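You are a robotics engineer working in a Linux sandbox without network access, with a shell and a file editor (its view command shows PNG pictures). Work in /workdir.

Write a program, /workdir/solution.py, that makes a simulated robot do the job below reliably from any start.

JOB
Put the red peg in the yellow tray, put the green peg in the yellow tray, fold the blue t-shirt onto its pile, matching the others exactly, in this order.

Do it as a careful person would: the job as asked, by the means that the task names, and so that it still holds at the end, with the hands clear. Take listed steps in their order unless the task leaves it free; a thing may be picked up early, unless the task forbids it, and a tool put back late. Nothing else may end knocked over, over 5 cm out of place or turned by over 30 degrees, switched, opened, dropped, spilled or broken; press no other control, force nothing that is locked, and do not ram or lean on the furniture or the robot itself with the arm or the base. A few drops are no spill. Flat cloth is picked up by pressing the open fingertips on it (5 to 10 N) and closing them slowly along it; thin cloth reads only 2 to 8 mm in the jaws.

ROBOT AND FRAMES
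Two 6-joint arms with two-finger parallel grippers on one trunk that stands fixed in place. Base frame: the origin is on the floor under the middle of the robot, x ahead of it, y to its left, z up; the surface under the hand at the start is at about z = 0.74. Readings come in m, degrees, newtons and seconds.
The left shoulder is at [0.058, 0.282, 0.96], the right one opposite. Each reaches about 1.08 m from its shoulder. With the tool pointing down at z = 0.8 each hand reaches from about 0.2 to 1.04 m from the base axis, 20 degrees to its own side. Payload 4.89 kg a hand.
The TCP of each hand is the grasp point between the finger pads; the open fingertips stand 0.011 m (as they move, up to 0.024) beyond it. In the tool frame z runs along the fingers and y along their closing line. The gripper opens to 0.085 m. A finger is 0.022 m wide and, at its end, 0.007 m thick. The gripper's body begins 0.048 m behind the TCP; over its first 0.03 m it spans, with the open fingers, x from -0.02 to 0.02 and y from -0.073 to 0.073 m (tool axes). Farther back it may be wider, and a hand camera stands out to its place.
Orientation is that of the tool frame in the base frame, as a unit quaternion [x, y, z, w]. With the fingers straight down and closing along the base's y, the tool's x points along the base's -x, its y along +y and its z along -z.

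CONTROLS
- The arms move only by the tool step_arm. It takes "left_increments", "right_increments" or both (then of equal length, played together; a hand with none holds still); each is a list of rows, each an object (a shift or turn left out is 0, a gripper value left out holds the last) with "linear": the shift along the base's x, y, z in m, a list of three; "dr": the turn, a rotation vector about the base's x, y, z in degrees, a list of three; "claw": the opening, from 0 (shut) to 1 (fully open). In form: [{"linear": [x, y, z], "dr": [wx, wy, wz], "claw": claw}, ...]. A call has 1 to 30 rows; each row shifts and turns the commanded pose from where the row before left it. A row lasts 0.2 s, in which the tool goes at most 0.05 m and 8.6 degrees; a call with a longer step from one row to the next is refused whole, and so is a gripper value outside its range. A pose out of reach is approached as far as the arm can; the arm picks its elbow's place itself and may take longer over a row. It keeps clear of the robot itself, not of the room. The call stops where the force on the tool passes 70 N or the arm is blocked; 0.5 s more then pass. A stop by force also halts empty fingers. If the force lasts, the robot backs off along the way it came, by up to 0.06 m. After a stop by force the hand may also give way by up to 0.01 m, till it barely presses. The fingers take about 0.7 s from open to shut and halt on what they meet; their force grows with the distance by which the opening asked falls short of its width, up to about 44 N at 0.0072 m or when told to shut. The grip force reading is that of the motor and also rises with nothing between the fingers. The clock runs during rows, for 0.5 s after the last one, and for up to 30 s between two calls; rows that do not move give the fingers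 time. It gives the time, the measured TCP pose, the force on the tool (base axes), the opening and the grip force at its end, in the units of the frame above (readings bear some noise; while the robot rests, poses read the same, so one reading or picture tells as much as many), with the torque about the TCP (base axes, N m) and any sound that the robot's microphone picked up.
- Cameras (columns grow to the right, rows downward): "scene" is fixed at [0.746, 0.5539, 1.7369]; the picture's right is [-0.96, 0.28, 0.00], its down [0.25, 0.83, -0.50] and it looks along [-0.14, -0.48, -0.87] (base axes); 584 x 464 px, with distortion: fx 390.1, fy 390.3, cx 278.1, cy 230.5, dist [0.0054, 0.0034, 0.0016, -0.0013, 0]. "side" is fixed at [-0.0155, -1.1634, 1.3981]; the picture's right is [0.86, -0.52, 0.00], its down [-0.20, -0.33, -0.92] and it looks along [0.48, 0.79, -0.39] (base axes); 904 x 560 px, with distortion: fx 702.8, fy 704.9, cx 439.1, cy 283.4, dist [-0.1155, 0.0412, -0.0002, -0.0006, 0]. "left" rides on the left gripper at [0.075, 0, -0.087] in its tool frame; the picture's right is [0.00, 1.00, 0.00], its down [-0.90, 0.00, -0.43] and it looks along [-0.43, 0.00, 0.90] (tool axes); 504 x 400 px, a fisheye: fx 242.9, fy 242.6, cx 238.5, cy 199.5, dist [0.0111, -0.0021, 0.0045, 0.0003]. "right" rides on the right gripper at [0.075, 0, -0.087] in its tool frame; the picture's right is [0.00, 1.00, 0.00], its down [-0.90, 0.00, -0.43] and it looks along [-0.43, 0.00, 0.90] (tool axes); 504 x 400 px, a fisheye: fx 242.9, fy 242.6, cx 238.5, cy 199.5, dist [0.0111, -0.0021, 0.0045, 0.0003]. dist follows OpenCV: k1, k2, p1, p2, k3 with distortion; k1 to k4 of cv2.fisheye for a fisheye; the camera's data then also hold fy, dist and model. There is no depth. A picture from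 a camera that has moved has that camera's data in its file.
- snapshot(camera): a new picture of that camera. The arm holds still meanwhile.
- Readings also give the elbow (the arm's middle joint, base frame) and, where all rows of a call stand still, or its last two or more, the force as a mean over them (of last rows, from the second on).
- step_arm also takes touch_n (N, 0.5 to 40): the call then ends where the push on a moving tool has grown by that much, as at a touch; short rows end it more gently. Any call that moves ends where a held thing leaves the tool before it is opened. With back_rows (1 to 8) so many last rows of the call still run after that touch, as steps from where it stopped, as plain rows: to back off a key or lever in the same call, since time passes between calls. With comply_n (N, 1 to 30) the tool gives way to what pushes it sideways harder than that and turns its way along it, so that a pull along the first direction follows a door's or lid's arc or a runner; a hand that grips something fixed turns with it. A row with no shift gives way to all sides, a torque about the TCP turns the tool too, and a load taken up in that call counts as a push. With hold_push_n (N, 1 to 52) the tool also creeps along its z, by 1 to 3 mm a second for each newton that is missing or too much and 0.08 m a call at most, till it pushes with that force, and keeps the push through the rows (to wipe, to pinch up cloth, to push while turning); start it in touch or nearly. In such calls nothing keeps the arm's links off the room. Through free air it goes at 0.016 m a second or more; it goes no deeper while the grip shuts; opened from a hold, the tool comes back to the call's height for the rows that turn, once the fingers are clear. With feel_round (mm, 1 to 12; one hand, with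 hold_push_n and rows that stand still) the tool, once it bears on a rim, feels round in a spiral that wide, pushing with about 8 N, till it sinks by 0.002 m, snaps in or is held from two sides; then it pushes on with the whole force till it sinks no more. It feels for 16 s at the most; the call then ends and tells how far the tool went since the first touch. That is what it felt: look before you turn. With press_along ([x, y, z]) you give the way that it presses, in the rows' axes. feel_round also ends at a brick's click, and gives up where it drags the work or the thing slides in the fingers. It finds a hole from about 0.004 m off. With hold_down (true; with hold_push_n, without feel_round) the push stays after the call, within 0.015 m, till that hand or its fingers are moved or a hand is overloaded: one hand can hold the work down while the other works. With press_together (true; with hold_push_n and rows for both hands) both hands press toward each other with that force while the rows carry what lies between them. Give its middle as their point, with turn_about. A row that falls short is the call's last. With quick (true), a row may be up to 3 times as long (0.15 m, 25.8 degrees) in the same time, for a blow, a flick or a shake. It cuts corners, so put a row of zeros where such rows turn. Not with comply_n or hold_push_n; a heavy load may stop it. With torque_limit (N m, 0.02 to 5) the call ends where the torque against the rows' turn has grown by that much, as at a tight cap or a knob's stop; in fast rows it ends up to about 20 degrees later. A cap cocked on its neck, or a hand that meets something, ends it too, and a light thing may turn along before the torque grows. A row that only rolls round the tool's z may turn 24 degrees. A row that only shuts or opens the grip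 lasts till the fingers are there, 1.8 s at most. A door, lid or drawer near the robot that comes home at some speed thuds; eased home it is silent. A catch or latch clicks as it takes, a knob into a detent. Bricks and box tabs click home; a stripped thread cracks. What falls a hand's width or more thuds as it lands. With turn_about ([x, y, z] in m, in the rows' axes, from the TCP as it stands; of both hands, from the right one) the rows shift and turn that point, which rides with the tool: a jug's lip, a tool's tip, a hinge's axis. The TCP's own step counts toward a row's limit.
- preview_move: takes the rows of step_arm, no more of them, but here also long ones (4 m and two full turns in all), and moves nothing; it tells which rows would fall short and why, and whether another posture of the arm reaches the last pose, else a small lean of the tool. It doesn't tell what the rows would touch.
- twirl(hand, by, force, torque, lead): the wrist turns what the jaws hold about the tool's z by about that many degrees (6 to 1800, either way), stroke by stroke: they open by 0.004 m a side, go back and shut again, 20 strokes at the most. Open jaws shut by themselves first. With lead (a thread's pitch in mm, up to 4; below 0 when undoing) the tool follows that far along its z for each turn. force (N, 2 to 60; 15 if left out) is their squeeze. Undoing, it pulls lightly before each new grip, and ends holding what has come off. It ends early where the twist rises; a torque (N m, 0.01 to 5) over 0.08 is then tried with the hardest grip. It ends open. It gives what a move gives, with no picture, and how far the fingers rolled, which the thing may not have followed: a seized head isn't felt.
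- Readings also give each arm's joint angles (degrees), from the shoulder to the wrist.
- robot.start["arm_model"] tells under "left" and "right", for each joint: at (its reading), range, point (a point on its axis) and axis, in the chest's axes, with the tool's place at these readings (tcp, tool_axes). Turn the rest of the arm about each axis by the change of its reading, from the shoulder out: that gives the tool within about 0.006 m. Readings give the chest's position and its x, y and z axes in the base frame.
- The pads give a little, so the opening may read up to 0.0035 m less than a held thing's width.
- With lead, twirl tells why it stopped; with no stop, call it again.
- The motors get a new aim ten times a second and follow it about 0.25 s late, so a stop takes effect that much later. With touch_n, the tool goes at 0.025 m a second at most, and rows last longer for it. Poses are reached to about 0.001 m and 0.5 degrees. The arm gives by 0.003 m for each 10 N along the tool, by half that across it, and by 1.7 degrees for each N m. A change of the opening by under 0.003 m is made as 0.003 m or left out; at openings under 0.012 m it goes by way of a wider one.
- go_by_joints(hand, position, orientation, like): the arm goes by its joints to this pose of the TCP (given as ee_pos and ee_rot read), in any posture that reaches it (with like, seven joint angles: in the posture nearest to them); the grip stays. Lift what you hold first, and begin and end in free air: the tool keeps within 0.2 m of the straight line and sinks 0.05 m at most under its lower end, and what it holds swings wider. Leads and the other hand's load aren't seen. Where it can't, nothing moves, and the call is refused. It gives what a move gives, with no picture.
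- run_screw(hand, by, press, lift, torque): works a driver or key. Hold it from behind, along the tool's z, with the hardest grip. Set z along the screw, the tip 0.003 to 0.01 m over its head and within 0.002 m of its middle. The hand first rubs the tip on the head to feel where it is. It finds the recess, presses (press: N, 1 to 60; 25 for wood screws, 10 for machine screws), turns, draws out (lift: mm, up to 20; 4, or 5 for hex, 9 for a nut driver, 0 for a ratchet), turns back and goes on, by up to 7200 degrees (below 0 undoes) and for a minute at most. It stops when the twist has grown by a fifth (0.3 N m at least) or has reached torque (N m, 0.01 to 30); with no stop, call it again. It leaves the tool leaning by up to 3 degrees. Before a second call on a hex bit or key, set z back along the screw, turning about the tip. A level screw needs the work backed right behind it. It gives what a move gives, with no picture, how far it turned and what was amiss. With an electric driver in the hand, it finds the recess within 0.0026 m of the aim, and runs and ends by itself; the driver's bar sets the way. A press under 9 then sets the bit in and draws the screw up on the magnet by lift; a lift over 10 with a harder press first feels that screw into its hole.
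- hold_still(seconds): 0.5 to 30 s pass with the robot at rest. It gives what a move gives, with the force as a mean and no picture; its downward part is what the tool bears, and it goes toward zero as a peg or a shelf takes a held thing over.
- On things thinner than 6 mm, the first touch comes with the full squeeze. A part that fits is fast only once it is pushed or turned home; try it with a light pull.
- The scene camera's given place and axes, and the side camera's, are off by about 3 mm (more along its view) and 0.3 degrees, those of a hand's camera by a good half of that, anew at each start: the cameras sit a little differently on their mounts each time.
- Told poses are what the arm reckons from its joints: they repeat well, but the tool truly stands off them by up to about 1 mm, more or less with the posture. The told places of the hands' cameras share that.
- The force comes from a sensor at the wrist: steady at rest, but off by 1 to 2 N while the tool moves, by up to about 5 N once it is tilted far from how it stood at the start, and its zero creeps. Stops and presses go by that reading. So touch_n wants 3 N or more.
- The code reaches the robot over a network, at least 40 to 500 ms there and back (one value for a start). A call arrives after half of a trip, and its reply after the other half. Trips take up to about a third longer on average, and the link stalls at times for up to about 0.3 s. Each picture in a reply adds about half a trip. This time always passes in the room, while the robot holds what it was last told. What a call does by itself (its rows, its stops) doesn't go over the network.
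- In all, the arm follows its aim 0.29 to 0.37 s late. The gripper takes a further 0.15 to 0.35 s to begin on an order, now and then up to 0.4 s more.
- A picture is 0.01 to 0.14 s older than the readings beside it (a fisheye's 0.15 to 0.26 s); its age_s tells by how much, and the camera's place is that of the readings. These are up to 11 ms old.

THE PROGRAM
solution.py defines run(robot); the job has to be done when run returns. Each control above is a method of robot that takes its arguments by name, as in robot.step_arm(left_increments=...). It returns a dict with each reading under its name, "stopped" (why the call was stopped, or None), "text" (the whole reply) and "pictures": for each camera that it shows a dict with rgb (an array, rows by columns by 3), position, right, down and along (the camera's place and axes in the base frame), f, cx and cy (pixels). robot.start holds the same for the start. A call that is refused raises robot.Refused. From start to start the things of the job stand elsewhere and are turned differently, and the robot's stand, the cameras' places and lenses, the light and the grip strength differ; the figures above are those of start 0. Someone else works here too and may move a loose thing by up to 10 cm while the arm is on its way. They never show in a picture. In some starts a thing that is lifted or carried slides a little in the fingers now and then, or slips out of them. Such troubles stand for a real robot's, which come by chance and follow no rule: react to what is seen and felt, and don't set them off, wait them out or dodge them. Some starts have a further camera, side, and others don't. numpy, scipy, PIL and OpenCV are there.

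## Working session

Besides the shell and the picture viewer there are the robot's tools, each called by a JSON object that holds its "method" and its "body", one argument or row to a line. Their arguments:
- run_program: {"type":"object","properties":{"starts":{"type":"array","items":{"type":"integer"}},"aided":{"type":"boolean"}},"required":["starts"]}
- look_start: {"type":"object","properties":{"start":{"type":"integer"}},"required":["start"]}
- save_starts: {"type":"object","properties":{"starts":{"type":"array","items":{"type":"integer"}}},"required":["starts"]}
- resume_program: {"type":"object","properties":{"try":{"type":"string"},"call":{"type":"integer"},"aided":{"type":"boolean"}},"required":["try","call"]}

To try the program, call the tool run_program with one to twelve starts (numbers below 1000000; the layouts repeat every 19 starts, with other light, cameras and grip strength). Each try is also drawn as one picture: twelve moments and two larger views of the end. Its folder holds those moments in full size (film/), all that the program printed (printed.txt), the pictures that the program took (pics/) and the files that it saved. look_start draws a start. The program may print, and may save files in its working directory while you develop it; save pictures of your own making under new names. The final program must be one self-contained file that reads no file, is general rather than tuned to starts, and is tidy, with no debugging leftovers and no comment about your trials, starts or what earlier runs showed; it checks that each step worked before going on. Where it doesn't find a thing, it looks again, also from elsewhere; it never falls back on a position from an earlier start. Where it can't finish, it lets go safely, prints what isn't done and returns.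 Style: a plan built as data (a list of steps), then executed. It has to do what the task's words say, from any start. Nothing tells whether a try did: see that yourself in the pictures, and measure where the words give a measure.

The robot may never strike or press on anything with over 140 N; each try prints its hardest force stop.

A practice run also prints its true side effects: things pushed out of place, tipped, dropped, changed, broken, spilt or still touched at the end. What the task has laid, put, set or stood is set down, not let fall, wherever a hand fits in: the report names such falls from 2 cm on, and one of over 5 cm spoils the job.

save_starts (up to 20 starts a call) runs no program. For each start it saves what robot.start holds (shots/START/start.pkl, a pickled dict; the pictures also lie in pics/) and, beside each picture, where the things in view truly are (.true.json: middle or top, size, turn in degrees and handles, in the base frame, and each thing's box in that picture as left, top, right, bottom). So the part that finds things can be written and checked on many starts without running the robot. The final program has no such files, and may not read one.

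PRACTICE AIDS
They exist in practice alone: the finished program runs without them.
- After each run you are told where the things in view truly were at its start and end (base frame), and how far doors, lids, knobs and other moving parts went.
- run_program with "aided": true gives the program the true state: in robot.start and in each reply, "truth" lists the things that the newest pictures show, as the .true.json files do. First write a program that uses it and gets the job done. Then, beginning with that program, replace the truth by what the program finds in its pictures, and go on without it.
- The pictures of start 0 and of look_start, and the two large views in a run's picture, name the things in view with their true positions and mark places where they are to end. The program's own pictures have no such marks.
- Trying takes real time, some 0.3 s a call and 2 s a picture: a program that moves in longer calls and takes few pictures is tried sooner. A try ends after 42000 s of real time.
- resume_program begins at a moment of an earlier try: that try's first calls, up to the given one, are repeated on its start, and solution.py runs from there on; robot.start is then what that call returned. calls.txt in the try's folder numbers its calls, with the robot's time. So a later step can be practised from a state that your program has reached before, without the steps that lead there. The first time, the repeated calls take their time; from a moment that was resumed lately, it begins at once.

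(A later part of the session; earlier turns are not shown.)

{"method": "run_program", "body": {
  "starts": [0,1,4,5,13,14],
  "aided": true
}}

```text
start 0: the program ran to its end; ended at 275 s after 153 calls; force stops 0; side effects: none; picture: runs/012_start0/film.png
truly, at the start (base frame, m): red peg middle [0.707, 0.401, 0.748], turned 88.0 degrees; peg tray top [0.78, -0.44, 0.744], turned -90.0 degrees; green peg middle [0.77, 0.426, 0.748], turned 123.0 degrees; blue t-shirt middle [0.582, 0.017, 0.749], its own corners (two of the hem, then the upper outer ends) [[0.611, -0.001, 0.767], [0.553, 0.109, 0.75], [0.649, -0.08, 0.771], [0.55, 0.338, 0.741]], the middle of its top edge [0.744, 0.006, 0.742], 43% lying open; folded blue t-shirt middle [0.514, -0.444, 0.769], turned -88.0 degrees; folded blue t-shirt middle [0.532, -0.449, 0.749], turned -91.0 degrees
truly, at the end (base frame, m): red peg middle [0.78, -0.466, 0.752], turned -1.0 degrees; peg tray top [0.78, -0.44, 0.744], turned -90.0 degrees; green peg middle [0.781, -0.418, 0.752], turned -178.0 degrees; blue t-shirt middle [0.494, -0.443, 0.789], its own corners (two of the hem, then the upper outer ends) [[0.611, -0.415, 0.787], [0.624, -0.504, 0.783], [0.54, -0.615, 0.741], [0.592, -0.293, 0.774]], the middle of its top edge [0.685, -0.42, 0.781], 34% lying open; folded blue t-shirt middle [0.514, -0.444, 0.769], turned -88.0 degrees; folded blue t-shirt middle [0.532, -0.449, 0.749], turned -91.0 degrees

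start 1: the program ran to its end; ended at 269 s after 144 calls; force stops 1, the hardest at 70 N; side effects: none; picture: runs/012_start1/film.png
truly, at the start (base frame, m): red peg middle [0.635, 0.483, 0.748], turned 136.0 degrees; peg tray top [0.73, -0.39, 0.744], turned -90.0 degrees; green peg middle [0.414, 0.593, 0.748], turned 102.0 degrees; blue t-shirt middle [0.478, 0.073, 0.749], its own corners (two of the hem, then the upper outer ends) [[0.502, 0.048, 0.767], [0.474, 0.169, 0.75], [0.518, -0.038, 0.771], [0.531, 0.392, 0.741]], the middle of its top edge [0.633, 0.021, 0.742], 44% lying open; yellow tray middle [0.73, -0.39, 0.755], turned -90.0 degrees; folded blue t-shirt middle [0.471, -0.409, 0.769], turned -87.0 degrees; folded blue t-shirt middle [0.488, -0.413, 0.749], turned -89.0 degrees
truly, at the end (base frame, m): red peg middle [0.73, -0.415, 0.752], turned 179.0 degrees; peg tray top [0.73, -0.39, 0.744], turned -90.0 degrees; green peg middle [0.729, -0.365, 0.752], turned 180.0 degrees; blue t-shirt middle [0.581, -0.122, 0.754], its own corners (two of the hem, then the upper outer ends) [[0.626, -0.233, 0.749], [0.518, -0.251, 0.745], [0.621, -0.191, 0.761], [0.625, -0.2, 0.75]], the middle of its top edge [0.57, -0.171, 0.76], 25% lying open; folded blue t-shirt middle [0.471, -0.409, 0.769], turned -87.0 degrees; folded blue t-shirt middle [0.488, -0.413, 0.749], turned -89.0 degrees

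start 4: the program ran to its end; ended at 232 s after 131 calls; force stops 0; side effects: none; picture: runs/012_start4/film.png
truly, at the start (base frame, m): red peg middle [0.721, 0.437, 0.748], turned 94.0 degrees; peg tray top [0.88, -0.49, 0.744], turned -90.0 degrees; green peg middle [0.907, 0.302, 0.748], turned -121.0 degrees; blue t-shirt middle [0.64, -0.028, 0.749], its own corners (two of the hem, then the upper outer ends) [[0.663, -0.054, 0.767], [0.637, 0.068, 0.75], [0.677, -0.141, 0.771], [0.698, 0.289, 0.741]], the middle of its top edge [0.793, -0.084, 0.742], 44% lying open; folded blue t-shirt middle [0.611, -0.525, 0.769], turned -91.0 degrees; folded blue t-shirt middle [0.628, -0.534, 0.749], turned -94.0 degrees
truly, at the end (base frame, m): red peg middle [0.878, -0.514, 0.752], turned 178.0 degrees; peg tray top [0.88, -0.49, 0.744], turned -90.0 degrees; green peg middle [0.88, -0.467, 0.752], turned 178.0 degrees; blue t-shirt middle [0.59, -0.101, 0.753], its own corners (two of the hem, then the upper outer ends) [[0.645, -0.241, 0.762], [0.513, -0.248, 0.747], [0.636, -0.168, 0.755], [0.562, -0.158, 0.745]], the middle of its top edge [0.58, -0.129, 0.766], 26% lying open; folded blue t-shirt middle [0.611, -0.525, 0.769], turned -91.0 degrees; folded blue t-shirt middle [0.628, -0.534, 0.749], turned -94.0 degrees

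start 5: the program ran to its end; ended at 238 s after 131 calls; force stops 0; side effects: none; picture: runs/012_start5/film.png
truly, at the start (base frame, m): red peg middle [0.693, 0.313, 0.748], turned 23.0 degrees; peg tray top [0.78, -0.49, 0.744], turned -90.0 degrees; green peg middle [0.818, 0.288, 0.748], turned -155.0 degrees; blue t-shirt middle [0.5, -0.032, 0.749], its own corners (two of the hem, then the upper outer ends) [[0.528, -0.053, 0.767], [0.48, 0.062, 0.75], [0.558, -0.136, 0.771], [0.5, 0.29, 0.741]], the middle of its top edge [0.661, -0.059, 0.742], 44% lying open; folded blue t-shirt middle [0.517, -0.503, 0.769], turned -85.0 degrees; folded blue t-shirt middle [0.534, -0.504, 0.749], turned -87.0 degrees; yellow tray middle [0.78, -0.49, 0.755], turned -90.0 degrees
truly, at the end (base frame, m): red peg middle [0.78, -0.514, 0.752], turned 1.0 degrees; peg tray top [0.781, -0.49, 0.744], turned -90.0 degrees; green peg middle [0.776, -0.468, 0.752], turned 180.0 degrees; blue t-shirt middle [0.552, -0.479, 0.796], its own corners (two of the hem, then the upper outer ends) [[0.689, -0.417, 0.783], [0.624, -0.515, 0.785], [0.681, -0.454, 0.782], [0.654, -0.356, 0.778]], the middle of its top edge [0.708, -0.474, 0.767], 24% lying open; folded blue t-shirt middle [0.517, -0.503, 0.769], turned -85.0 degrees; folded blue t-shirt middle [0.534, -0.504, 0.749], turned -87.0 degrees

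start 13: the program ran to its end; ended at 305 s after 146 calls; force stops 0; side effects: none; picture: runs/012_start13/film.png
truly, at the start (base frame, m): red peg middle [0.645, 0.343, 0.748], turned 84.0 degrees; peg tray top [0.83, -0.59, 0.744], turned -90.0 degrees; green peg middle [0.756, 0.233, 0.748], turned 161.0 degrees; blue t-shirt middle [0.54, -0.15, 0.749], its own corners (two of the hem, then the upper outer ends) [[0.564, -0.174, 0.767], [0.531, -0.054, 0.75], [0.585, -0.259, 0.771], [0.577, 0.171, 0.741]], the middle of its top edge [0.696, -0.195, 0.742], 44% lying open; folded blue t-shirt middle [0.572, -0.586, 0.769], turned -89.0 degrees; folded blue t-shirt middle [0.59, -0.593, 0.749], turned -91.0 degrees; yellow tray middle [0.83, -0.59, 0.755], turned -90.0 degrees
truly, at the end (base frame, m): red peg middle [0.829, -0.616, 0.752], turned -2.0 degrees; peg tray top [0.83, -0.59, 0.744], turned -90.0 degrees; green peg middle [0.833, -0.568, 0.752], turned -180.0 degrees; blue t-shirt middle [0.583, -0.073, 0.754], its own corners (two of the hem, then the upper outer ends) [[0.617, -0.244, 0.753], [0.519, -0.228, 0.754], [0.612, -0.112, 0.76], [0.584, -0.106, 0.753]], the middle of its top edge [0.566, -0.105, 0.772], 28% lying open; folded blue t-shirt middle [0.572, -0.586, 0.769], turned -89.0 degrees; folded blue t-shirt middle [0.59, -0.593, 0.749], turned -91.0 degrees

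start 14: the program ran to its end; ended at 293 s after 173 calls; force stops 0; side effects: none; picture: runs/012_start14/film.png
truly, at the start (base frame, m): red peg middle [0.818, 0.352, 0.748], turned -67.0 degrees; peg tray top [0.93, -0.59, 0.744], turned -90.0 degrees; green peg middle [0.791, 0.211, 0.748], turned 152.0 degrees; blue t-shirt middle [0.671, -0.157, 0.749], its own corners (two of the hem, then the upper outer ends) [[0.697, -0.18, 0.767], [0.657, -0.062, 0.75], [0.721, -0.264, 0.771], [0.693, 0.165, 0.741]], the middle of its top edge [0.829, -0.195, 0.742], 44% lying open; folded blue t-shirt middle [0.664, -0.576, 0.769], turned -88.0 degrees; folded blue t-shirt middle [0.682, -0.582, 0.749], turned -91.0 degrees
truly, at the end (base frame, m): red peg middle [0.928, -0.619, 0.752], turned -3.0 degrees; peg tray top [0.93, -0.59, 0.744], turned -90.0 degrees; green peg middle [0.93, -0.571, 0.752], turned 180.0 degrees; blue t-shirt middle [0.528, -0.599, 0.777], its own corners (two of the hem, then the upper outer ends) [[0.584, -0.427, 0.769], [0.625, -0.688, 0.781], [0.5, -0.642, 0.786], [0.494, -0.428, 0.741]], the middle of its top edge [0.661, -0.681, 0.801], 28% lying open; folded blue t-shirt middle [0.669, -0.577, 0.769], turned -88.0 degrees; folded blue t-shirt middle [0.686, -0.582, 0.749], turned -90.0 degrees
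```

```bash
cd /workdir; for s in 0 1 4 5 13 14; do echo == $s; sed -n '/STAGE fold_in_half/,$p' runs/012_start$s/log.txt | grep -vE "snap|^     T|overview" | cut -c1-250; done
```

```text
== 0
STAGE fold_in_half
   strip [0.564 0.417] 90.8 0.93 [90.7, 90.8] [-0.     0.005] widths [[-0.141, 0.14], [-0.137, 0.137], [-0.133, 0.134], [-0.139, 0.136], [-0.136, 0.14]]
   spare 0.076 upper 0.363 land -0.016
      left -0.652 -0.006
      right -0.657 -0.002
   pinch {'left': ([0.695, 0.385], -89, 4), 'right': ([0.445, 0.386], 91, 4)}
114 [pinch<fold_in_half] t=213.8 rows=19 wall=13 stop=None | l [0.696, 0.385, 0.806] Fz 0.4 w 0.04 ff 0.0 | r [0.444, 0.386, 0.805] Fz 0.3 w 0.04 ff 0.1
115 [pinch<fold_in_half] t=216.4 rows=4 wall=97 stop=None | l [0.696, 0.384, 0.768] Fz 8.0 w 0.0056 ff 44.0 | r [0.445, 0.386, 0.768] Fz 4.2 w 0.0036 ff 43.5
116 [carry<fold_over<fold_in_half] t=222.6 rows=27 wall=304 stop=None | l [0.694, -0.251, 0.789] Fz 0.5 w 0.0048 ff 43.8 | r [0.456, -0.266, 0.789] Fz 1.5 w 0.0036 ff 43.8
118 [release<fold_over<fold_in_half] t=224.8 rows=3 wall=82 stop=None | l [0.673, -0.239, 0.858] Fz 0.0 w 0.0348 ff 0.0 | r [0.456, -0.282, 0.854] Fz 0.7 w 0.0356 ff 0.1
STAGE lay_on_pile
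   bundle [0.578 0.053] -90.0 width 0.292 upper 0.37 print [0.133 0.004] lengths [[0.009, 0.336], [0.002, 0.341], [-0.003, 0.343], [0.002, 0.343], [0.007, 0.333]]
   pinch {'left': ([0.702, 0.034], -180, 8), 'right': ([0.454, 0.034], 0, 8)}
123 [pinch<lay_on_pile] t=234.6 rows=23 wall=27 stop=None | l [0.7, 0.038, 0.805] Fz 0.7 w 0.0452 ff 0.0 | r [0.457, 0.037, 0.806] Fz 0.9 w 0.0452 ff 0.0
124 [pinch<lay_on_pile] t=237.3 rows=4 wall=173 stop=None | l [0.702, 0.037, 0.772] Fz 14.1 w 0.008 ff 43.5 | r [0.457, 0.038, 0.771] Fz 13.7 w 0.0076 ff 44.2
   start 0.203 end -0.153 drop 0.345 hem 0.102
125 [carry<lay_on_pile] t=240.3 rows=11 wall=146 stop=None | l [0.695, -0.142, 1.186] Fz -0.2 w 0.0076 ff 43.3 | r [0.457, -0.147, 1.188] Fz -0.8 w 0.0064 ff 44.1
128 [carry<lay_on_pile] t=244.5 rows=15 wall=156 stop=None | l [0.622, -0.311, 1.183] Fz -1.1 w 0.0072 ff 43.9 | r [0.638, -0.57, 1.187] Fz 0.3 w 0.006 ff 43.8
129 [carry<lay_on_pile] t=246.3 rows=4 wall=53 stop=None | l [0.699, -0.309, 1.162] Fz -0.5 w 0.0072 ff 43.6 | r [0.718, -0.567, 1.167] Fz 0.0 w 0.006 ff 43.7
132 [carry<lay_on_pile] t=251.2 rows=19 wall=161 stop=None | l [0.352, -0.314, 0.817] Fz 3.4 w 0.0072 ff 44.6 | r [0.362, -0.575, 0.822] Fz 1.8 w 0.006 ff 43.1
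135 [release<lay_on_pile] t=253.9 rows=3 wall=90 stop=None | l [0.344, -0.274, 0.879] Fz -0.2 w 0.04 ff 0.0 | r [0.362, -0.574, 0.891] Fz 0.2 w 0.04 ff 0.0
STAGE draw_out
136 [look_at_pile<draw_out] t=257.1 rows=12 wall=8 stop=None | l [0.548, 0.151, 1.15] Fz 0.2 w 0.0852 ff 0.0 | r [0.542, -0.448, 1.181] Fz -0.3 w 0.0852 ff 0.1
   on pile [-0.181 -0.17 ] [0.179 0.172] neck [0.16  0.006] reckoned [0.17 0.  ]
   draw [0.16  0.006] [ 0.008 -0.006]
140 [slide<draw_out] t=260.3 rows=9 wall=6 stop=None | l [0.548, 0.151, 1.151] Fz 0.1 w 0.0852 ff 0.1 | r [0.647, -0.44, 0.833] Fz 1.1 w 0.0852 ff 0.1
141 [slide<draw_out] t=262.1 rows=5 wall=38 stop=None | l [0.548, 0.151, 1.151] Fz 0.2 w 0.0852 ff 0.1 | r [0.654, -0.444, 0.792] Fz 2.6 w 0.0856 ff 0.0
142 [slide<draw_out] t=263.2 rows=2 wall=46 stop=None | l [0.548, 0.151, 1.151] Fz 0.4 w 0.0852 ff 0.1 | r [0.654, -0.445, 0.853] Fz 0.5 w 0.0852 ff 0.2
143 [look_at_pile<draw_out] t=265.6 rows=8 wall=7 stop=None | l [0.548, 0.151, 1.151] Fz 0.2 w 0.0852 ff 0.1 | r [0.542, -0.447, 1.182] Fz -0.2 w 0.0852 ff 0.0
   on pile [-0.182 -0.17 ] [0.179 0.172] neck [0.159 0.005] reckoned [0.167 0.   ]
   draw [0.159 0.005] [ 0.008 -0.005]
147 [slide<draw_out] t=268.8 rows=9 wall=5 stop=None | l [0.548, 0.151, 1.151] Fz 0.1 w 0.0852 ff 0.0 | r [0.647, -0.441, 0.833] Fz 0.8 w 0.0852 ff 0.1
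148 [slide<draw_out] t=270.6 rows=5 wall=31 stop=None | l [0.548, 0.151, 1.151] Fz 0.2 w 0.0852 ff 0.0 | r [0.654, -0.445, 0.792] Fz 2.4 w 0.0856 ff 0.4
149 [slide<draw_out] t=271.8 rows=2 wall=30 stop=None | l [0.548, 0.151, 1.151] Fz 0.0 w 0.0852 ff 0.1 | r [0.654, -0.446, 0.852] Fz 0.0 w 0.0852 ff 0.0
150 [look_at_pile<draw_out] t=274.1 rows=8 wall=5 stop=None | l [0.548, 0.151, 1.151] Fz 0.1 w 0.0852 ff 0.0 | r [0.542, -0.448, 1.181] Fz -0.3 w 0.0852 ff 0.1
   on pile [-0.183 -0.17 ] [0.181 0.171] neck [0.161 0.004] reckoned [0.167 0.   ]
== 1
STAGE fold_in_half
   strip [0.563 0.408] 90.3 0.94 [90.0, 90.6] [-0.    0.01] widths [[-0.15, 0.147], [-0.141, 0.143], [-0.136, 0.141], [-0.14, 0.139], [-0.139, 0.142]]
   spare 0.076 upper 0.363 land 0.024
      left -0.652 -0.008
      right -0.654 -0.001
   pinch {'left': ([0.705, 0.373], -90, 4), 'right': ([0.443, 0.379], -90, 4)}
104 [pinch<fold_in_half] t=211.1 rows=19 wall=13 stop=None | l [0.707, 0.374, 0.804] Fz -0.5 w 0.04 ff 0.1 | r [0.442, 0.38, 0.804] Fz -0.2 w 0.0404 ff 0.0
105 [pinch<fold_in_half] t=213.9 rows=4 wall=109 stop=None | l [0.707, 0.373, 0.767] Fz 6.5 w 0.0036 ff 44.7 | r [0.443, 0.38, 0.768] Fz 5.0 w 0.0036 ff 44.8
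106 [carry<fold_over<fold_in_half] t=219.7 rows=24 wall=284 stop=None | l [0.697, -0.222, 0.788] Fz -1.0 w 0.0032 ff 44.7 | r [0.453, -0.231, 0.788] Fz 1.1 w 0.0036 ff 44.7
108 [release<fold_over<fold_in_half] t=222.1 rows=3 wall=104 stop=None | l [0.677, -0.213, 0.857] Fz -1.6 w 0.0352 ff 0.1 | r [0.452, -0.246, 0.854] Fz -0.7 w 0.0356 ff 0.1
STAGE lay_on_pile
   bundle [0.591 0.021] -93.8 width 0.295 upper 0.365 print [ 0.128 -0.006] lengths [[0.002, 0.274], [0.0, 0.262], [-0.002, 0.27], [0.0, 0.279], [0.003, 0.285]]
   pinch {'left': ([0.715, -0.006], -184, 8), 'right': ([0.465, 0.011], -4, 8)}
113 [pinch<lay_on_pile] t=231.7 rows=22 wall=13 stop=None | l [0.704, 0.03, 0.895] Fz -0.5 w 0.0452 ff 0.1 | r [0.48, -0.013, 0.892] Fz -0.8 w 0.0452 ff 0.1
   SHORT 0.097 he tool's z of: [350.0, 0.0]
right joints allow a turn about the tool's z of: [130.0, -210.0]
chest position: [0.0, -0.0, 0.9598]
chest axes: [[1.0, -0.0001, 0.0], [0.0001, 1.0, 0.0], [0.0, 0.0, 1.0]]
114 [pinch<lay_on_pile] t=233.2 rows=6 wall=24 stop=None | l [0.713, 0.011, 0.817] Fz -0.1 w 0.0452 ff 0.0 | r [0.465, 0.014, 0.778] Fz 0.4 w 0.0452 ff 0.1
   SHORT 0.055 about the tool's z of: [350.0, 0.0]
right joints allow a turn about the tool's z of: [130.0, -210.0]
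chest position: [0.0, -0.0, 0.9598]
chest axes: [[1.0, 0.0, 0.0], [0.0, 1.0, 0.0], [0.0, 0.0, 1.0]]
   start 0.203 end -0.151 drop 0.34 hem 0.109
115 [carry<lay_on_pile] t=234.5 rows=10 wall=60 stop=None | l [0.713, 0.009, 0.82] Fz -0.7 w 0.0452 ff 0.0 | r [0.463, -0.012, 0.818] Fz -0.9 w 0.0452 ff 0.0
   SHORT 0.409 he tool's z of: [350.0, 0.0]
right joints allow a turn about the tool's z of: [130.0, -210.0]
chest position: [0.0, -0.0, 0.9598]
chest axes: [[1.0, 0.0, 0.0], [0.0, 1.0, -0.0001], [0.0, 0.0001, 1.0]]
118 [carry<lay_on_pile] t=236.2 rows=17 wall=4 stop=None | l [0.713, 0.01, 0.821] Fz -0.8 w 0.0452 ff 0.1 | r [0.464, -0.036, 0.833] Fz -0.3 w 0.0452 ff 0.1
   SHORT 0.617 tool's z of: [350.0, 0.0]
right joints allow a turn about the tool's z of: [140.0, -200.0]
chest position: [0.0, -0.0001, 0.9598]
chest axes: [[1.0, 0.0, 0.0], [0.0, 1.0, 0.0001], [0.0, -0.0001, 1.0]]
119 [carry<lay_on_pile] t=237.3 rows=26 wall=3 stop=None | l [0.713, 0.01, 0.822] Fz -0.5 w 0.0452 ff 0.0 | r [0.473, -0.055, 0.846] Fz -0.1 w 0.0452 ff 0.1
   SHORT 0.6 he tool's z of: [350.0, 0.0]
right joints allow a turn about the tool's z of: [150.0, -200.0]
chest position: [0.0, -0.0, 0.9598]
chest axes: [[1.0, 0.0, 0.0], [0.0, 1.0, 0.0001], [0.0, -0.0001, 1.0]]
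122 [carry<lay_on_pile] t=239.1 rows=37 wall=4 stop=None | l [0.714, 0.008, 0.824] Fz -0.6 w 0.0452 ff 0.1 | r [0.483, -0.078, 0.86] Fz -0.9 w 0.0452 ff 0.1
123 [carry<lay_on_pile] t=242.2 rows=37 wall=109 stop=stopped in row 7 (left hand): the force on the tool passed its limit at 70 N (the readings are from after the stop); the commanded pose is now the measured one | l [0.618, 0.006, 0.757] Fz 7.8 w 0
   SHORT 0.468 
126 [release<lay_on_pile] t=244.8 rows=3 wall=82 stop=stopped in row 3 (left hand): the held thing left the tool; the commanded pose is now the measured one | l [0.618, 0.017, 0.824] Fz -0.6 w 0.04 ff 0.0 | r [0.38, -0.08, 0.832] Fz -0.6 w 0.0404 ff 
   SHORT 0.001 
STAGE draw_out
127 [look_at_pile<draw_out] t=249.5 rows=19 wall=26 stop=None | l [0.55, 0.151, 1.15] Fz -0.6 w 0.0852 ff 0.0 | r [0.497, -0.408, 1.18] Fz -0.2 w 0.0852 ff 0.1
   on pile [-0.168 -0.134] [0.25 0.36] neck [ 0.158 -0.005] reckoned [ 0.168 -0.   ]
   draw [ 0.158 -0.005] [0.009 0.006]
131 [slide<draw_out] t=253.2 rows=9 wall=7 stop=None | l [0.55, 0.151, 1.15] Fz -0.8 w 0.0852 ff 0.0 | r [0.6, -0.408, 0.831] Fz -0.8 w 0.0848 ff 0.0
132 [slide<draw_out] t=255.1 rows=5 wall=4 stop=None | l [0.55, 0.151, 1.15] Fz -0.9 w 0.0852 ff 0.0 | r [0.609, -0.402, 0.791] Fz -0.9 w 0.0852 ff 0.1
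133 [slide<draw_out] t=256.5 rows=2 wall=3 stop=None | l [0.55, 0.151, 1.15] Fz -0.8 w 0.0852 ff 0.0 | r [0.609, -0.402, 0.85] Fz -0.3 w 0.0852 ff 0.1
134 [look_at_pile<draw_out] t=259.0 rows=8 wall=5 stop=None | l [0.55, 0.15, 1.151] Fz -0.7 w 0.0852 ff 0.1 | r [0.497, -0.409, 1.18] Fz -0.4 w 0.0852 ff 0.1
   on pile [-0.169 -0.133] [0.249 0.36 ] neck [ 0.157 -0.004] reckoned [0.167 0.   ]
   draw [ 0.157 -0.004] [0.01  0.005]
138 [slide<draw_out] t=262.6 rows=9 wall=6 stop=None | l [0.55, 0.151, 1.151] Fz -0.8 w 0.0852 ff 0.0 | r [0.6, -0.407, 0.831] Fz -0.3 w 0.0848 ff 0.0
139 [slide<draw_out] t=264.5 rows=5 wall=4 stop=None | l [0.55, 0.151, 1.151] Fz -0.4 w 0.0852 ff 0.1 | r [0.61, -0.402, 0.791] Fz 0.2 w 0.0852 ff 0.0
140 [slide<draw_out] t=265.8 rows=2 wall=3 stop=None | l [0.55, 0.151, 1.151] Fz -0.4 w 0.0852 ff 0.1 | r [0.609, -0.402, 0.85] Fz -1.1 w 0.0852 ff 0.1
141 [look_at_pile<draw_out] t=268.3 rows=8 wall=5 stop=None | l [0.55, 0.15, 1.151] Fz -0.6 w 0.0852 ff 0.0 | r [0.497, -0.409, 1.18] Fz -0.9 w 0.0852 ff 0.1
   on pile [-0.169 -0.133] [0.249 0.36 ] neck [ 0.157 -0.004] reckoned [0.167 0.   ]
== 4
STAGE fold_in_half
   strip [0.573 0.409] 90.9 0.95 [90.0, 90.0] [-0.     0.007] widths [[-0.138, 0.146], [-0.139, 0.138], [-0.138, 0.136], [-0.138, 0.136], [-0.138, 0.143]]
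   spare 0.036 upper 0.343 land 0.064
      left -0.647 -0.005
      right -0.649 -0.003
   pinch {'left': ([0.702, 0.376], -90, 4), 'right': ([0.45, 0.378], -90, 4)}
104 [pinch<fold_in_half] t=192.9 rows=18 wall=12 stop=None | l [0.704, 0.377, 0.805] Fz -0.3 w 0.04 ff 0.1 | r [0.45, 0.376, 0.805] Fz 0.5 w 0.04 ff 0.0
105 [pinch<fold_in_half] t=196.4 rows=4 wall=142 stop=None | l [0.703, 0.376, 0.768] Fz 5.0 w 0.0064 ff 22.0 | r [0.451, 0.376, 0.767] Fz 5.9 w 0.0064 ff 20.8
106 [carry<fold_over<fold_in_half] t=201.6 rows=22 wall=300 stop=None | l [0.702, -0.177, 0.79] Fz 2.1 w 0.0064 ff 20.8 | r [0.457, -0.19, 0.788] Fz 1.5 w 0.006 ff 20.1
108 [release<fold_over<fold_in_half] t=204.0 rows=3 wall=149 stop=None | l [0.684, -0.172, 0.858] Fz 1.2 w 0.0352 ff 0.0 | r [0.456, -0.204, 0.854] Fz 0.2 w 0.0352 ff 0.1
STAGE lay_on_pile
   bundle [0.593 0.04 ] -90.0 width 0.291 upper 0.339 print [ 0.102 -0.009] lengths [[0.007, 0.286], [0.002, 0.286], [-0.003, 0.286], [-0.001, 0.286], [0.004, 0.286]]
   pinch {'left': ([0.716, 0.022], -180, 8), 'right': ([0.469, 0.022], 0, 8)}
113 [pinch<lay_on_pile] t=214.6 rows=23 wall=16 stop=None | l [0.704, 0.058, 0.9] Fz -0.2 w 0.0448 ff 0.0 | r [0.481, -0.006, 0.89] Fz 0.6 w 0.0448 ff 0.0
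   SHORT 0.102 out the tool's z of: [350.0, 0.0]
right joints allow a turn about the tool's z of: [140.0, -210.0]
chest position: [-0.0, -0.0002, 0.96]
chest axes: [[1.0, 0.0, 0.0], [0.0, 1.0, 0.0], [0.0, 0.0, 1.0]]
114 [pinch<lay_on_pile] t=216.7 rows=6 wall=62 stop=None | l [0.713, 0.038, 0.818] Fz -0.3 w 0.0448 ff 0.2 | r [0.47, 0.025, 0.776] Fz 1.4 w 0.0448 ff 0.1
   SHORT 0.055 out the tool's z of: [350.0, 0.0]
right joints allow a turn about the tool's z of: [130.0, -210.0]
chest position: [-0.0, -0.0002, 0.96]
chest axes: [[1.0, 0.0, 0.0], [0.0, 1.0, 0.0], [0.0, 0.0, 1.0]]
   start 0.156 end -0.174 drop 0.314 hem 0.112
115 [carry<lay_on_pile] t=217.7 rows=10 wall=43 stop=None | l [0.714, 0.037, 0.82] Fz -0.1 w 0.0448 ff 0.2 | r [0.469, 0.005, 0.81] Fz -0.5 w 0.0448 ff 0.0
   SHORT 0.387 of: [350.0, 0.0]
right joints allow a turn about the tool's z of: [140.0, -210.0]
chest position: [-0.0001, -0.0003, 0.96]
chest axes: [[1.0, 0.0, 0.0001], [0.0, 1.0, 0.0001], [-0.0001, -0.0001, 1.0]]
118 [carry<lay_on_pile] t=219.8 rows=21 wall=8 stop=None | l [0.714, 0.038, 0.82] Fz -0.5 w 0.0448 ff 0.0 | r [0.474, -0.024, 0.823] Fz 0.4 w 0.0448 ff 0.0
   SHORT 0.739 out the tool's z of: [350.0, 0.0]
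right joints allow a turn about the tool's z of: [140.0, -200.0]
chest position: [-0.0, -0.0002, 0.96]
chest axes: [[1.0, 0.0, 0.0], [0.0, 1.0, 0.0], [0.0, 0.0, 1.0]]
119 [carry<lay_on_pile] t=220.9 rows=31 wall=4 stop=None | l [0.714, 0.036, 0.823] Fz -0.2 w 0.0448 ff 0.1 | r [0.484, -0.044, 0.834] Fz -0.1 w 0.0448 ff 0.1
120 [carry<lay_on_pile] t=221.8 rows=31 wall=3 stop=None | l [0.715, 0.034, 0.824] Fz -0.2 w 0.0448 ff 0.1 | r [0.492, -0.065, 0.844] Fz 0.2 w 0.0448 ff 0.1
   SHORT 0.708  tool's z of: [350.0, 0.0]
right joints allow a turn about the tool's z of: [150.0, -190.0]
chest position: [-0.0, -0.0003, 0.96]
chest axes: [[1.0, 0.0, 0.0], [0.0, 1.0, 0.0001], [0.0, -0.0001, 1.0]]
123 [carry<lay_on_pile] t=223.9 rows=41 wall=6 stop=None | l [0.716, 0.032, 0.827] Fz -0.7 w 0.0448 ff 0.0 | r [0.503, -0.089, 0.855] Fz 0.1 w 0.0448 ff 0.1
124 [carry<lay_on_pile] t=225.1 rows=41 wall=22 stop=None | l [0.683, 0.033, 0.798] Fz -0.6 w 0.0448 ff 0.0 | r [0.46, -0.088, 0.818] Fz 0.3 w 0.0448 ff 0.1
   SHORT 0.56 out the tool's z of: [350.0, 0.0]
right joints allow a turn about the tool's z of: [160.0, -190.0]
chest position: [-0.0, -0.0002, 0.96]
chest axes: [[1.0, 0.0, 0.0], [0.0, 1.0, 0.0], [0.0, 0.0, 1.0]]
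127 [release<lay_on_pile] t=227.1 rows=3 wall=23 stop=None | l [0.672, 0.047, 0.866] Fz -1.6 w 0.04 ff 0.0 | r [0.457, -0.086, 0.888] Fz -0.4 w 0.04 ff 0.0
STAGE draw_out
128 [look_at_pile<draw_out] t=231.6 rows=19 wall=13 stop=None | l [0.55, 0.15, 1.151] Fz 0.4 w 0.0852 ff 0.0 | r [0.634, -0.527, 1.18] Fz 0.5 w 0.0852 ff 0.1
   on pile [-0.167 -0.133] [0.163 0.132] neck [ 0.16  -0.004] reckoned [0.12 0.  ]
   draw [ 0.16  -0.004] [0.007 0.003]
== 5
STAGE fold_in_half
   strip [0.562 0.411] 91.1 0.96 [90.6, 90.8] [-0.     0.011] widths [[-0.142, 0.147], [-0.141, 0.141], [-0.139, 0.137], [-0.145, 0.14], [-0.138, 0.141]]
   spare 0.076 upper 0.363 land 0.024
      left -0.643 -0.007
      right -0.65 -0.001
   pinch {'left': ([0.703, 0.377], -89, 4), 'right': ([0.444, 0.38], -89, 4)}
92 [pinch<fold_in_half] t=174.4 rows=19 wall=12 stop=None | l [0.706, 0.379, 0.805] Fz 0.3 w 0.04 ff 0.0 | r [0.444, 0.382, 0.805] Fz 0.6 w 0.04 ff 0.1
93 [pinch<fold_in_half] t=181.2 rows=4 wall=314 stop=None | l [0.706, 0.378, 0.767] Fz 6.3 w 0.0077 ff 11.8 | r [0.445, 0.382, 0.768] Fz 3.0 w 0.004 ff 21.8
94 [carry<fold_over<fold_in_half] t=187.0 rows=24 wall=255 stop=None | l [0.703, -0.208, 0.789] Fz 1.6 w 0.0067 ff 9.5 | r [0.457, -0.225, 0.79] Fz 2.1 w 0.004 ff 21.3
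96 [release<fold_over<fold_in_half] t=189.2 rows=3 wall=112 stop=None | l [0.682, -0.199, 0.858] Fz 0.7 w 0.0347 ff 0.1 | r [0.456, -0.241, 0.856] Fz -0.5 w 0.0352 ff 0.0
STAGE lay_on_pile
   bundle [0.592 0.034] -91.1 width 0.299 upper 0.36 print [ 0.123 -0.012] lengths [[0.012, 0.272], [0.002, 0.28], [-0.002, 0.274], [-0.001, 0.283], [0.0, 0.282]]
   pinch {'right': ([0.591, 0.015], -1, 8)}
101 [pinch<lay_on_pile] t=197.3 rows=13 wall=9 stop=None | l [0.601, 0.301, 1.33] Fz -0.1 w 0.0851 ff 0.1 | r [0.594, 0.02, 0.806] Fz 0.8 w 0.0451 ff 0.2
102 [pinch<lay_on_pile] t=200.5 rows=4 wall=123 stop=None | l [0.601, 0.301, 1.33] Fz 0.2 w 0.0851 ff 0.0 | r [0.594, 0.02, 0.769] Fz 5.4 w 0.0061 ff 16.6
   start 0.201 end -0.148 drop 0.335 hem 0.117
103 [carry<lay_on_pile] t=203.5 rows=11 wall=155 stop=None | l [0.601, 0.3, 1.33] Fz 0.4 w 0.0851 ff 0.1 | r [0.589, -0.164, 1.18] Fz -1.9 w 0.0056 ff 15.7
106 [carry<lay_on_pile] t=207.4 rows=12 wall=107 stop=None | l [0.601, 0.301, 1.33] Fz 0.1 w 0.0851 ff 0.0 | r [0.634, -0.494, 1.179] Fz -1.0 w 0.0051 ff 15.0
107 [carry<lay_on_pile] t=208.9 rows=4 wall=53 stop=None | l [0.601, 0.301, 1.33] Fz 0.3 w 0.0851 ff 0.1 | r [0.714, -0.487, 1.159] Fz -1.4 w 0.0051 ff 15.1
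110 [carry<lay_on_pile] t=213.8 rows=18 wall=153 stop=None | l [0.601, 0.301, 1.33] Fz 0.2 w 0.0851 ff 0.2 | r [0.361, -0.515, 0.821] Fz 1.2 w 0.0051 ff 14.9
113 [release<lay_on_pile] t=216.2 rows=3 wall=55 stop=None | l [0.601, 0.3, 1.33] Fz 0.4 w 0.0851 ff 0.1 | r [0.355, -0.514, 0.891] Fz 0.0 w 0.0403 ff 0.2
STAGE draw_out
114 [look_at_pile<draw_out] t=219.2 rows=11 wall=6 stop=None | l [0.552, 0.151, 1.15] Fz 0.6 w 0.0851 ff 0.0 | r [0.544, -0.5, 1.183] Fz -0.5 w 0.0851 ff 0.1
   on pile [-0.167 -0.141] [0.195 0.162] neck [ 0.157 -0.025] reckoned [ 0.165 -0.   ]
   draw [ 0.157 -0.025] [0.008 0.026]
118 [slide<draw_out] t=222.6 rows=9 wall=15 stop=None | l [0.552, 0.151, 1.15] Fz 0.2 w 0.0851 ff 0.1 | r [0.647, -0.517, 0.834] Fz 0.3 w 0.0851 ff 0.0
119 [slide<draw_out] t=224.5 rows=6 wall=64 stop=None | l [0.552, 0.151, 1.15] Fz 0.1 w 0.0851 ff 0.0 | r [0.655, -0.493, 0.796] Fz 5.3 w 0.0856 ff 0.1
120 [slide<draw_out] t=225.7 rows=2 wall=34 stop=None | l [0.552, 0.151, 1.15] Fz 0.4 w 0.0851 ff 0.0 | r [0.655, -0.491, 0.853] Fz -0.8 w 0.0851 ff 0.0
121 [look_at_pile<draw_out] t=228.1 rows=8 wall=12 stop=None | l [0.552, 0.151, 1.15] Fz 0.1 w 0.0851 ff 0.0 | r [0.543, -0.5, 1.182] Fz -0.9 w 0.0851 ff 0.1
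   on pile [-0.169 -0.133] [0.196 0.165] neck [ 0.165 -0.024] reckoned [ 0.167 -0.   ]
   draw [ 0.165 -0.024] [-0.     0.024]
125 [slide<draw_out] t=231.4 rows=9 wall=5 stop=None | l [0.552, 0.151, 1.15] Fz 0.1 w 0.0851 ff 0.1 | r [0.655, -0.515, 0.833] Fz 0.8 w 0.0851 ff 0.1
126 [slide<draw_out] t=233.4 rows=6 wall=52 stop=None | l [0.552, 0.151, 1.15] Fz 0.1 w 0.0851 ff 0.1 | r [0.656, -0.493, 0.796] Fz 5.7 w 0.0861 ff 0.1
127 [slide<draw_out] t=234.6 rows=2 wall=45 stop=None | l [0.552, 0.151, 1.15] Fz 0.3 w 0.0851 ff 0.1 | r [0.655, -0.491, 0.853] Fz -0.3 w 0.0851 ff 0.1
128 [look_at_pile<draw_out] t=237.1 rows=8 wall=13 stop=None | l [0.552, 0.151, 1.15] Fz 0.2 w 0.0851 ff 0.0 | r [0.543, -0.5, 1.182] Fz -0.3 w 0.0851 ff 0.0
   on pile [-0.169 -0.133] [0.198 0.165] neck [ 0.166 -0.026] reckoned [ 0.167 -0.   ]
== 13
STAGE fold_in_half
   strip [0.574 0.411] 89.8 0.94 [87.7, 89.4] [-0.     0.014] widths [[-0.146, 0.158], [-0.141, 0.143], [-0.14, 0.136], [-0.139, 0.138], [-0.135, 0.139]]
   spare 0.006 upper 0.328 land 0.094
      left -0.653 -0.009
      right -0.662 -0.002
   pinch {'left': ([0.714, 0.37], -91, 4), 'right': ([0.448, 0.384], -91, 4)}
103 [pinch<fold_in_half] t=230.3 rows=19 wall=14 stop=None | l [0.717, 0.372, 0.806] Fz 0.0 w 0.0395 ff 0.1 | r [0.45, 0.384, 0.805] Fz 0.3 w 0.04 ff 0.1
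104 [pinch<fold_in_half] t=233.7 rows=4 wall=133 stop=None | l [0.716, 0.372, 0.768] Fz 3.9 w 0.0047 ff 27.1 | r [0.451, 0.384, 0.768] Fz 5.5 w 0.004 ff 26.3
105 [carry<fold_over<fold_in_half] t=239.2 rows=22 wall=273 stop=None | l [0.695, -0.153, 0.79] Fz -0.2 w 0.0045 ff 27.3 | r [0.455, -0.167, 0.789] Fz 0.8 w 0.004 ff 27.3
107 [release<fold_over<fold_in_half] t=242.1 rows=3 wall=124 stop=None | l [0.677, -0.151, 0.858] Fz -1.3 w 0.0355 ff 0.1 | r [0.454, -0.182, 0.855] Fz -0.9 w 0.0348 ff 0.1
STAGE lay_on_pile
   bundle [0.595 0.07 ] -93.4 width 0.297 upper 0.322 print [ 0.085 -0.015] lengths [[0.003, 0.315], [0.001, 0.318], [0.0, 0.322], [-0.001, 0.323], [0.004, 0.329]]
   pinch {'left': ([0.72, 0.044], -183, 8), 'right': ([0.467, 0.059], -3, 8)}
112 [pinch<lay_on_pile] t=253.8 rows=22 wall=17 stop=None | l [0.709, 0.074, 0.891] Fz 0.8 w 0.0452 ff 0.1 | r [0.478, 0.046, 0.871] Fz 0.5 w 0.0452 ff 0.1
   SHORT 0.091 bout the tool's z of: [350.0, 0.0]
right joints allow a turn about the tool's z of: [130.0, -210.0]
chest position: [-0.0001, 0.0, 0.96]
chest axes: [[1.0, 0.0, 0.0], [0.0, 1.0, 0.0], [0.0, 0.0, 1.0]]
113 [pinch<lay_on_pile] t=255.5 rows=6 wall=22 stop=None | l [0.718, 0.057, 0.805] Fz 0.6 w 0.0452 ff 0.2 | r [0.467, 0.063, 0.777] Fz 1.1 w 0.0452 ff 0.0
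   SHORT 0.042 ool's z of: [350.0, 0.0]
right joints allow a turn about the tool's z of: [130.0, -210.0]
chest position: [-0.0001, 0.0001, 0.96]
chest axes: [[1.0, 0.0, 0.0], [0.0, 1.0, -0.0001], [0.0, 0.0001, 1.0]]
   start 0.127 end -0.191 drop 0.303 hem 0.112
114 [carry<lay_on_pile] t=256.8 rows=10 wall=53 stop=None | l [0.718, 0.055, 0.808] Fz 0.8 w 0.0452 ff 0.1 | r [0.467, 0.042, 0.81] Fz 0.2 w 0.0452 ff 0.1
   SHORT 0.386 of: [350.0, 0.0]
right joints allow a turn about the tool's z of: [130.0, -210.0]
chest position: [-0.0002, -0.0001, 0.96]
chest axes: [[1.0, 0.0, 0.0001], [0.0, 1.0, 0.0001], [-0.0001, -0.0001, 1.0]]
117 [carry<lay_on_pile] t=259.3 rows=21 wall=10 stop=None | l [0.718, 0.055, 0.81] Fz 0.4 w 0.0452 ff 0.0 | r [0.468, 0.009, 0.823] Fz 0.0 w 0.0452 ff 0.0
   SHORT 0.804 of: [350.0, 0.0]
right joints allow a turn about the tool's z of: [140.0, -210.0]
chest position: [-0.0001, -0.0001, 0.96]
chest axes: [[1.0, 0.0, 0.0001], [0.0, 1.0, 0.0001], [-0.0001, -0.0001, 1.0]]
118 [carry<lay_on_pile] t=260.6 rows=33 wall=4 stop=None | l [0.718, 0.052, 0.812] Fz 0.5 w 0.0452 ff 0.0 | r [0.476, -0.013, 0.832] Fz -0.1 w 0.0452 ff 0.0
119 [carry<lay_on_pile] t=261.8 rows=33 wall=3 stop=None | l [0.718, 0.051, 0.813] Fz 0.5 w 0.0452 ff 0.1 | r [0.483, -0.035, 0.842] Fz 0.4 w 0.0452 ff 0.2
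   SHORT 0.764  z of: [350.0, 0.0]
right joints allow a turn about the tool's z of: [150.0, -200.0]
chest position: [-0.0, -0.0001, 0.96]
chest axes: [[1.0, 0.0, -0.0001], [0.0, 1.0, 0.0001], [0.0001, -0.0001, 1.0]]
122 [carry<lay_on_pile] t=264.3 rows=42 wall=4 stop=None | l [0.718, 0.05, 0.814] Fz 0.3 w 0.0452 ff 0.1 | r [0.491, -0.061, 0.851] Fz 0.0 w 0.0452 ff 0.0
123 [carry<lay_on_pile] t=267.1 rows=42 wall=68 stop=None | l [0.658, 0.046, 0.766] Fz 20.2 w 0.048 ff 6.4 | r [0.411, -0.062, 0.781] Fz 0.6 w 0.0452 ff 0.1
   SHORT 0.657 e tool's z of: [350.0, 0.0]
right joints allow a turn about the tool's z of: [150.0, -190.0]
chest position: [-0.0004, 0.0, 0.96]
chest axes: [[1.0, 0.0, 0.0004], [0.0, 1.0, 0.0], [-0.0004, 0.0, 1.0]]
126 [release<lay_on_pile] t=270.4 rows=3 wall=70 stop=stopped in row 3 (left hand): the held thing left the tool; the commanded pose is now the measured one | l [0.647, 0.058, 0.825] Fz -0.9 w 0.0425 ff 0.0 | r [0.41, -0.06, 0.85] Fz 0.1 w 0.0405 ff 
   SHORT 0.011 
STAGE draw_out
127 [look_at_pile<draw_out] t=275.2 rows=19 wall=67 stop=None | l [0.55, 0.149, 1.15] Fz -0.2 w 0.0853 ff 0.0 | r [0.594, -0.591, 1.181] Fz 0.3 w 0.0848 ff 0.1
   on pile [-0.168 -0.133] [0.164 0.132] neck [ 0.158 -0.004] reckoned [0.085 0.   ]
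   draw [ 0.158 -0.004] [0.009 0.005]
   pinch {'right': ([0.699, -0.592], 1, 0)}
131 [pinch<draw_out] t=279.7 rows=8 wall=6 stop=None | l [0.55, 0.149, 1.15] Fz -0.2 w 0.0853 ff 0.1 | r [0.697, -0.593, 0.845] Fz 0.5 w 0.0352 ff 0.1
132 [pinch<draw_out] t=282.6 rows=4 wall=6 stop=None | l [0.55, 0.149, 1.15] Fz -0.1 w 0.0853 ff 0.1 | r [0.698, -0.593, 0.804] Fz 0.4 w 0.0 ff 20.0
133 [draw_out] t=284.2 rows=3 wall=4 stop=None | l [0.55, 0.149, 1.15] Fz 0.2 w 0.0853 ff 0.0 | r [0.706, -0.588, 0.809] Fz 0.5 w 0.0 ff 20.4
134 [release<draw_out] t=286.7 rows=3 wall=5 stop=None | l [0.55, 0.149, 1.15] Fz 0.1 w 0.0853 ff 0.0 | r [0.706, -0.588, 0.879] Fz -0.1 w 0.04 ff 0.1
135 [look_at_pile<draw_out] t=289.2 rows=7 wall=5 stop=None | l [0.55, 0.149, 1.15] Fz 0.4 w 0.0853 ff 0.1 | r [0.593, -0.59, 1.18] Fz -0.1 w 0.0853 ff 0.0
   on pile [-0.168 -0.133] [0.162 0.132] neck [ 0.158 -0.004] reckoned [ 0.167 -0.   ]
   draw [ 0.158 -0.004] [0.009 0.005]
   pinch {'right': ([0.698, -0.592], 1, 0)}
139 [pinch<draw_out] t=293.6 rows=8 wall=6 stop=None | l [0.55, 0.149, 1.15] Fz 0.4 w 0.0853 ff 0.0 | r [0.697, -0.593, 0.844] Fz 0.5 w 0.0355 ff 0.1
140 [pinch<draw_out] t=296.5 rows=4 wall=5 stop=None | l [0.55, 0.149, 1.15] Fz -0.1 w 0.0853 ff 0.1 | r [0.698, -0.593, 0.804] Fz 0.1 w 0.0 ff 19.0
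141 [draw_out] t=298.2 rows=3 wall=3 stop=None | l [0.55, 0.149, 1.15] Fz 0.7 w 0.0853 ff 0.0 | r [0.706, -0.589, 0.809] Fz 0.5 w 0.0 ff 19.4
142 [release<draw_out] t=300.4 rows=3 wall=5 stop=None | l [0.55, 0.149, 1.15] Fz 0.3 w 0.0853 ff 0.0 | r [0.706, -0.589, 0.879] Fz -0.1 w 0.04 ff 0.0
143 [look_at_pile<draw_out] t=302.9 rows=7 wall=5 stop=None | l [0.55, 0.149, 1.15] Fz 0.1 w 0.0853 ff 0.1 | r [0.594, -0.591, 1.18] Fz 0.1 w 0.0853 ff 0.0
   on pile [-0.169 -0.133] [0.164 0.132] neck [ 0.158 -0.004] reckoned [ 0.167 -0.   ]
== 14
STAGE fold_in_half
   strip [0.612 0.409] 89.7 0.92 [66.5, 88.6] [-0.027  0.126] widths [[-0.13, 0.212], [-0.241, 0.228], [-0.149, 0.196], [-0.133, 0.168], [-0.14, 0.138]]
   spare -0.074 upper 0.3 land 0.15
      left -0.628 -0.033
      right -0.671 -0.024
   pinch {'left': ([0.85, 0.322], -102, 4), 'right': ([0.533, 0.401], -102, 9)}
141 [pinch<fold_in_half] t=235.7 rows=19 wall=13 stop=None | l [0.851, 0.32, 0.804] Fz 0.0 w 0.04 ff 0.1 | r [0.53, 0.4, 0.804] Fz 0.7 w 0.04 ff 0.2
142 [pinch<fold_in_half] t=242.4 rows=4 wall=282 stop=None | l [0.851, 0.32, 0.767] Fz 5.6 w 0.0035 ff 21.0 | r [0.53, 0.4, 0.768] Fz 6.3 w 0.0047 ff 3.2
143 [carry<fold_over<fold_in_half] t=247.7 rows=19 wall=312 stop=None | l [0.786, -0.037, 0.786] Fz 0.0 w 0.0035 ff 21.1 | r [0.488, -0.119, 0.786] Fz 2.0 w 0.0027 ff 21.0
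145 [release<fold_over<fold_in_half] t=250.5 rows=3 wall=130 stop=None | l [0.766, -0.041, 0.853] Fz -0.8 w 0.0348 ff 0.1 | r [0.485, -0.134, 0.852] Fz 0.5 w 0.0348 ff 0.0
STAGE lay_on_pile
   bundle [0.646 0.084] -81.6 width 0.388 upper 0.287 print [ 0.05  -0.088] lengths [[0.004, 0.152], [-0.004, 0.306], [0.001, 0.331], [0.001, 0.333], [-0.001, 0.335]]
   pinch {'left': ([0.819, 0.091], -172, 8), 'right': ([0.479, 0.041], 8, 8)}
150 [pinch<lay_on_pile] t=260.2 rows=22 wall=16 stop=None | l [0.817, 0.093, 0.806] Fz -0.1 w 0.0452 ff 0.0 | r [0.477, 0.044, 0.805] Fz 0.3 w 0.0452 ff 0.0
151 [pinch<lay_on_pile] t=263.5 rows=4 wall=133 stop=None | l [0.817, 0.092, 0.767] Fz 2.6 w 0.0025 ff 20.6 | r [0.478, 0.046, 0.768] Fz 10.4 w 0.0053 ff 12.8
   start 0.053 end -0.29 drop 0.338 hem 0.048
152 [carry<lay_on_pile] t=266.7 rows=11 wall=130 stop=None | l [0.834, -0.084, 1.179] Fz -1.5 w 0.0025 ff 20.9 | r [0.503, -0.139, 1.181] Fz -0.6 w 0.0045 ff 21.2
155 [carry<lay_on_pile] t=270.9 rows=15 wall=113 stop=None | l [0.616, -0.444, 1.172] Fz -1.2 w 0.0025 ff 21.1 | r [0.632, -0.706, 1.179] Fz -0.3 w 0.0035 ff 21.2
156 [carry<lay_on_pile] t=272.5 rows=4 wall=46 stop=None | l [0.694, -0.44, 1.145] Fz -1.8 w 0.0025 ff 20.8 | r [0.713, -0.703, 1.158] Fz -0.5 w 0.0035 ff 20.5
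159 [carry<lay_on_pile] t=277.2 rows=19 wall=133 stop=None | l [0.364, -0.452, 0.817] Fz 0.1 w 0.0025 ff 20.6 | r [0.368, -0.711, 0.819] Fz 0.6 w 0.0035 ff 20.7
162 [release<lay_on_pile] t=279.3 rows=3 wall=60 stop=None | l [0.357, -0.413, 0.881] Fz -0.4 w 0.0405 ff 0.0 | r [0.369, -0.711, 0.888] Fz 0.1 w 0.04 ff 0.1
STAGE draw_out
163 [look_at_pile<draw_out] t=283.7 rows=14 wall=31 stop=None | l [0.549, 0.15, 1.151] Fz 0.1 w 0.0853 ff 0.0 | r [0.686, -0.579, 1.178] Fz 0.4 w 0.0853 ff 0.0
   note failed TypeError("unsupported operand type(s) for -: 'NoneType' and 'float'")
167 [slide<draw_out] t=286.6 rows=9 wall=6 stop=None | l [0.549, 0.15, 1.151] Fz 0.0 w 0.0853 ff 0.1 | r [0.686, -0.579, 0.829] Fz 0.4 w 0.0853 ff 0.0
168 [slide<draw_out] t=288.8 rows=8 wall=55 stop=None | l [0.549, 0.15, 1.151] Fz 0.2 w 0.0853 ff 0.1 | r [0.75, -0.578, 0.79] Fz 1.4 w 0.0853 ff 0.4
169 [slide<draw_out] t=289.9 rows=2 wall=21 stop=None | l [0.549, 0.15, 1.151] Fz 0.1 w 0.0853 ff 0.0 | r [0.75, -0.578, 0.849] Fz 0.1 w 0.0853 ff 0.0
170 [look_at_pile<draw_out] t=292.8 rows=7 wall=6 stop=None | l [0.549, 0.149, 1.152] Fz -0.1 w 0.0853 ff 0.1 | r [0.688, -0.579, 1.178] Fz 0.2 w 0.0853 ff 0.0
   note failed TypeError("unsupported operand type(s) for -: 'NoneType' and 'float'")
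   draw [-0.05  0.  ] [0.217 0.005]
```

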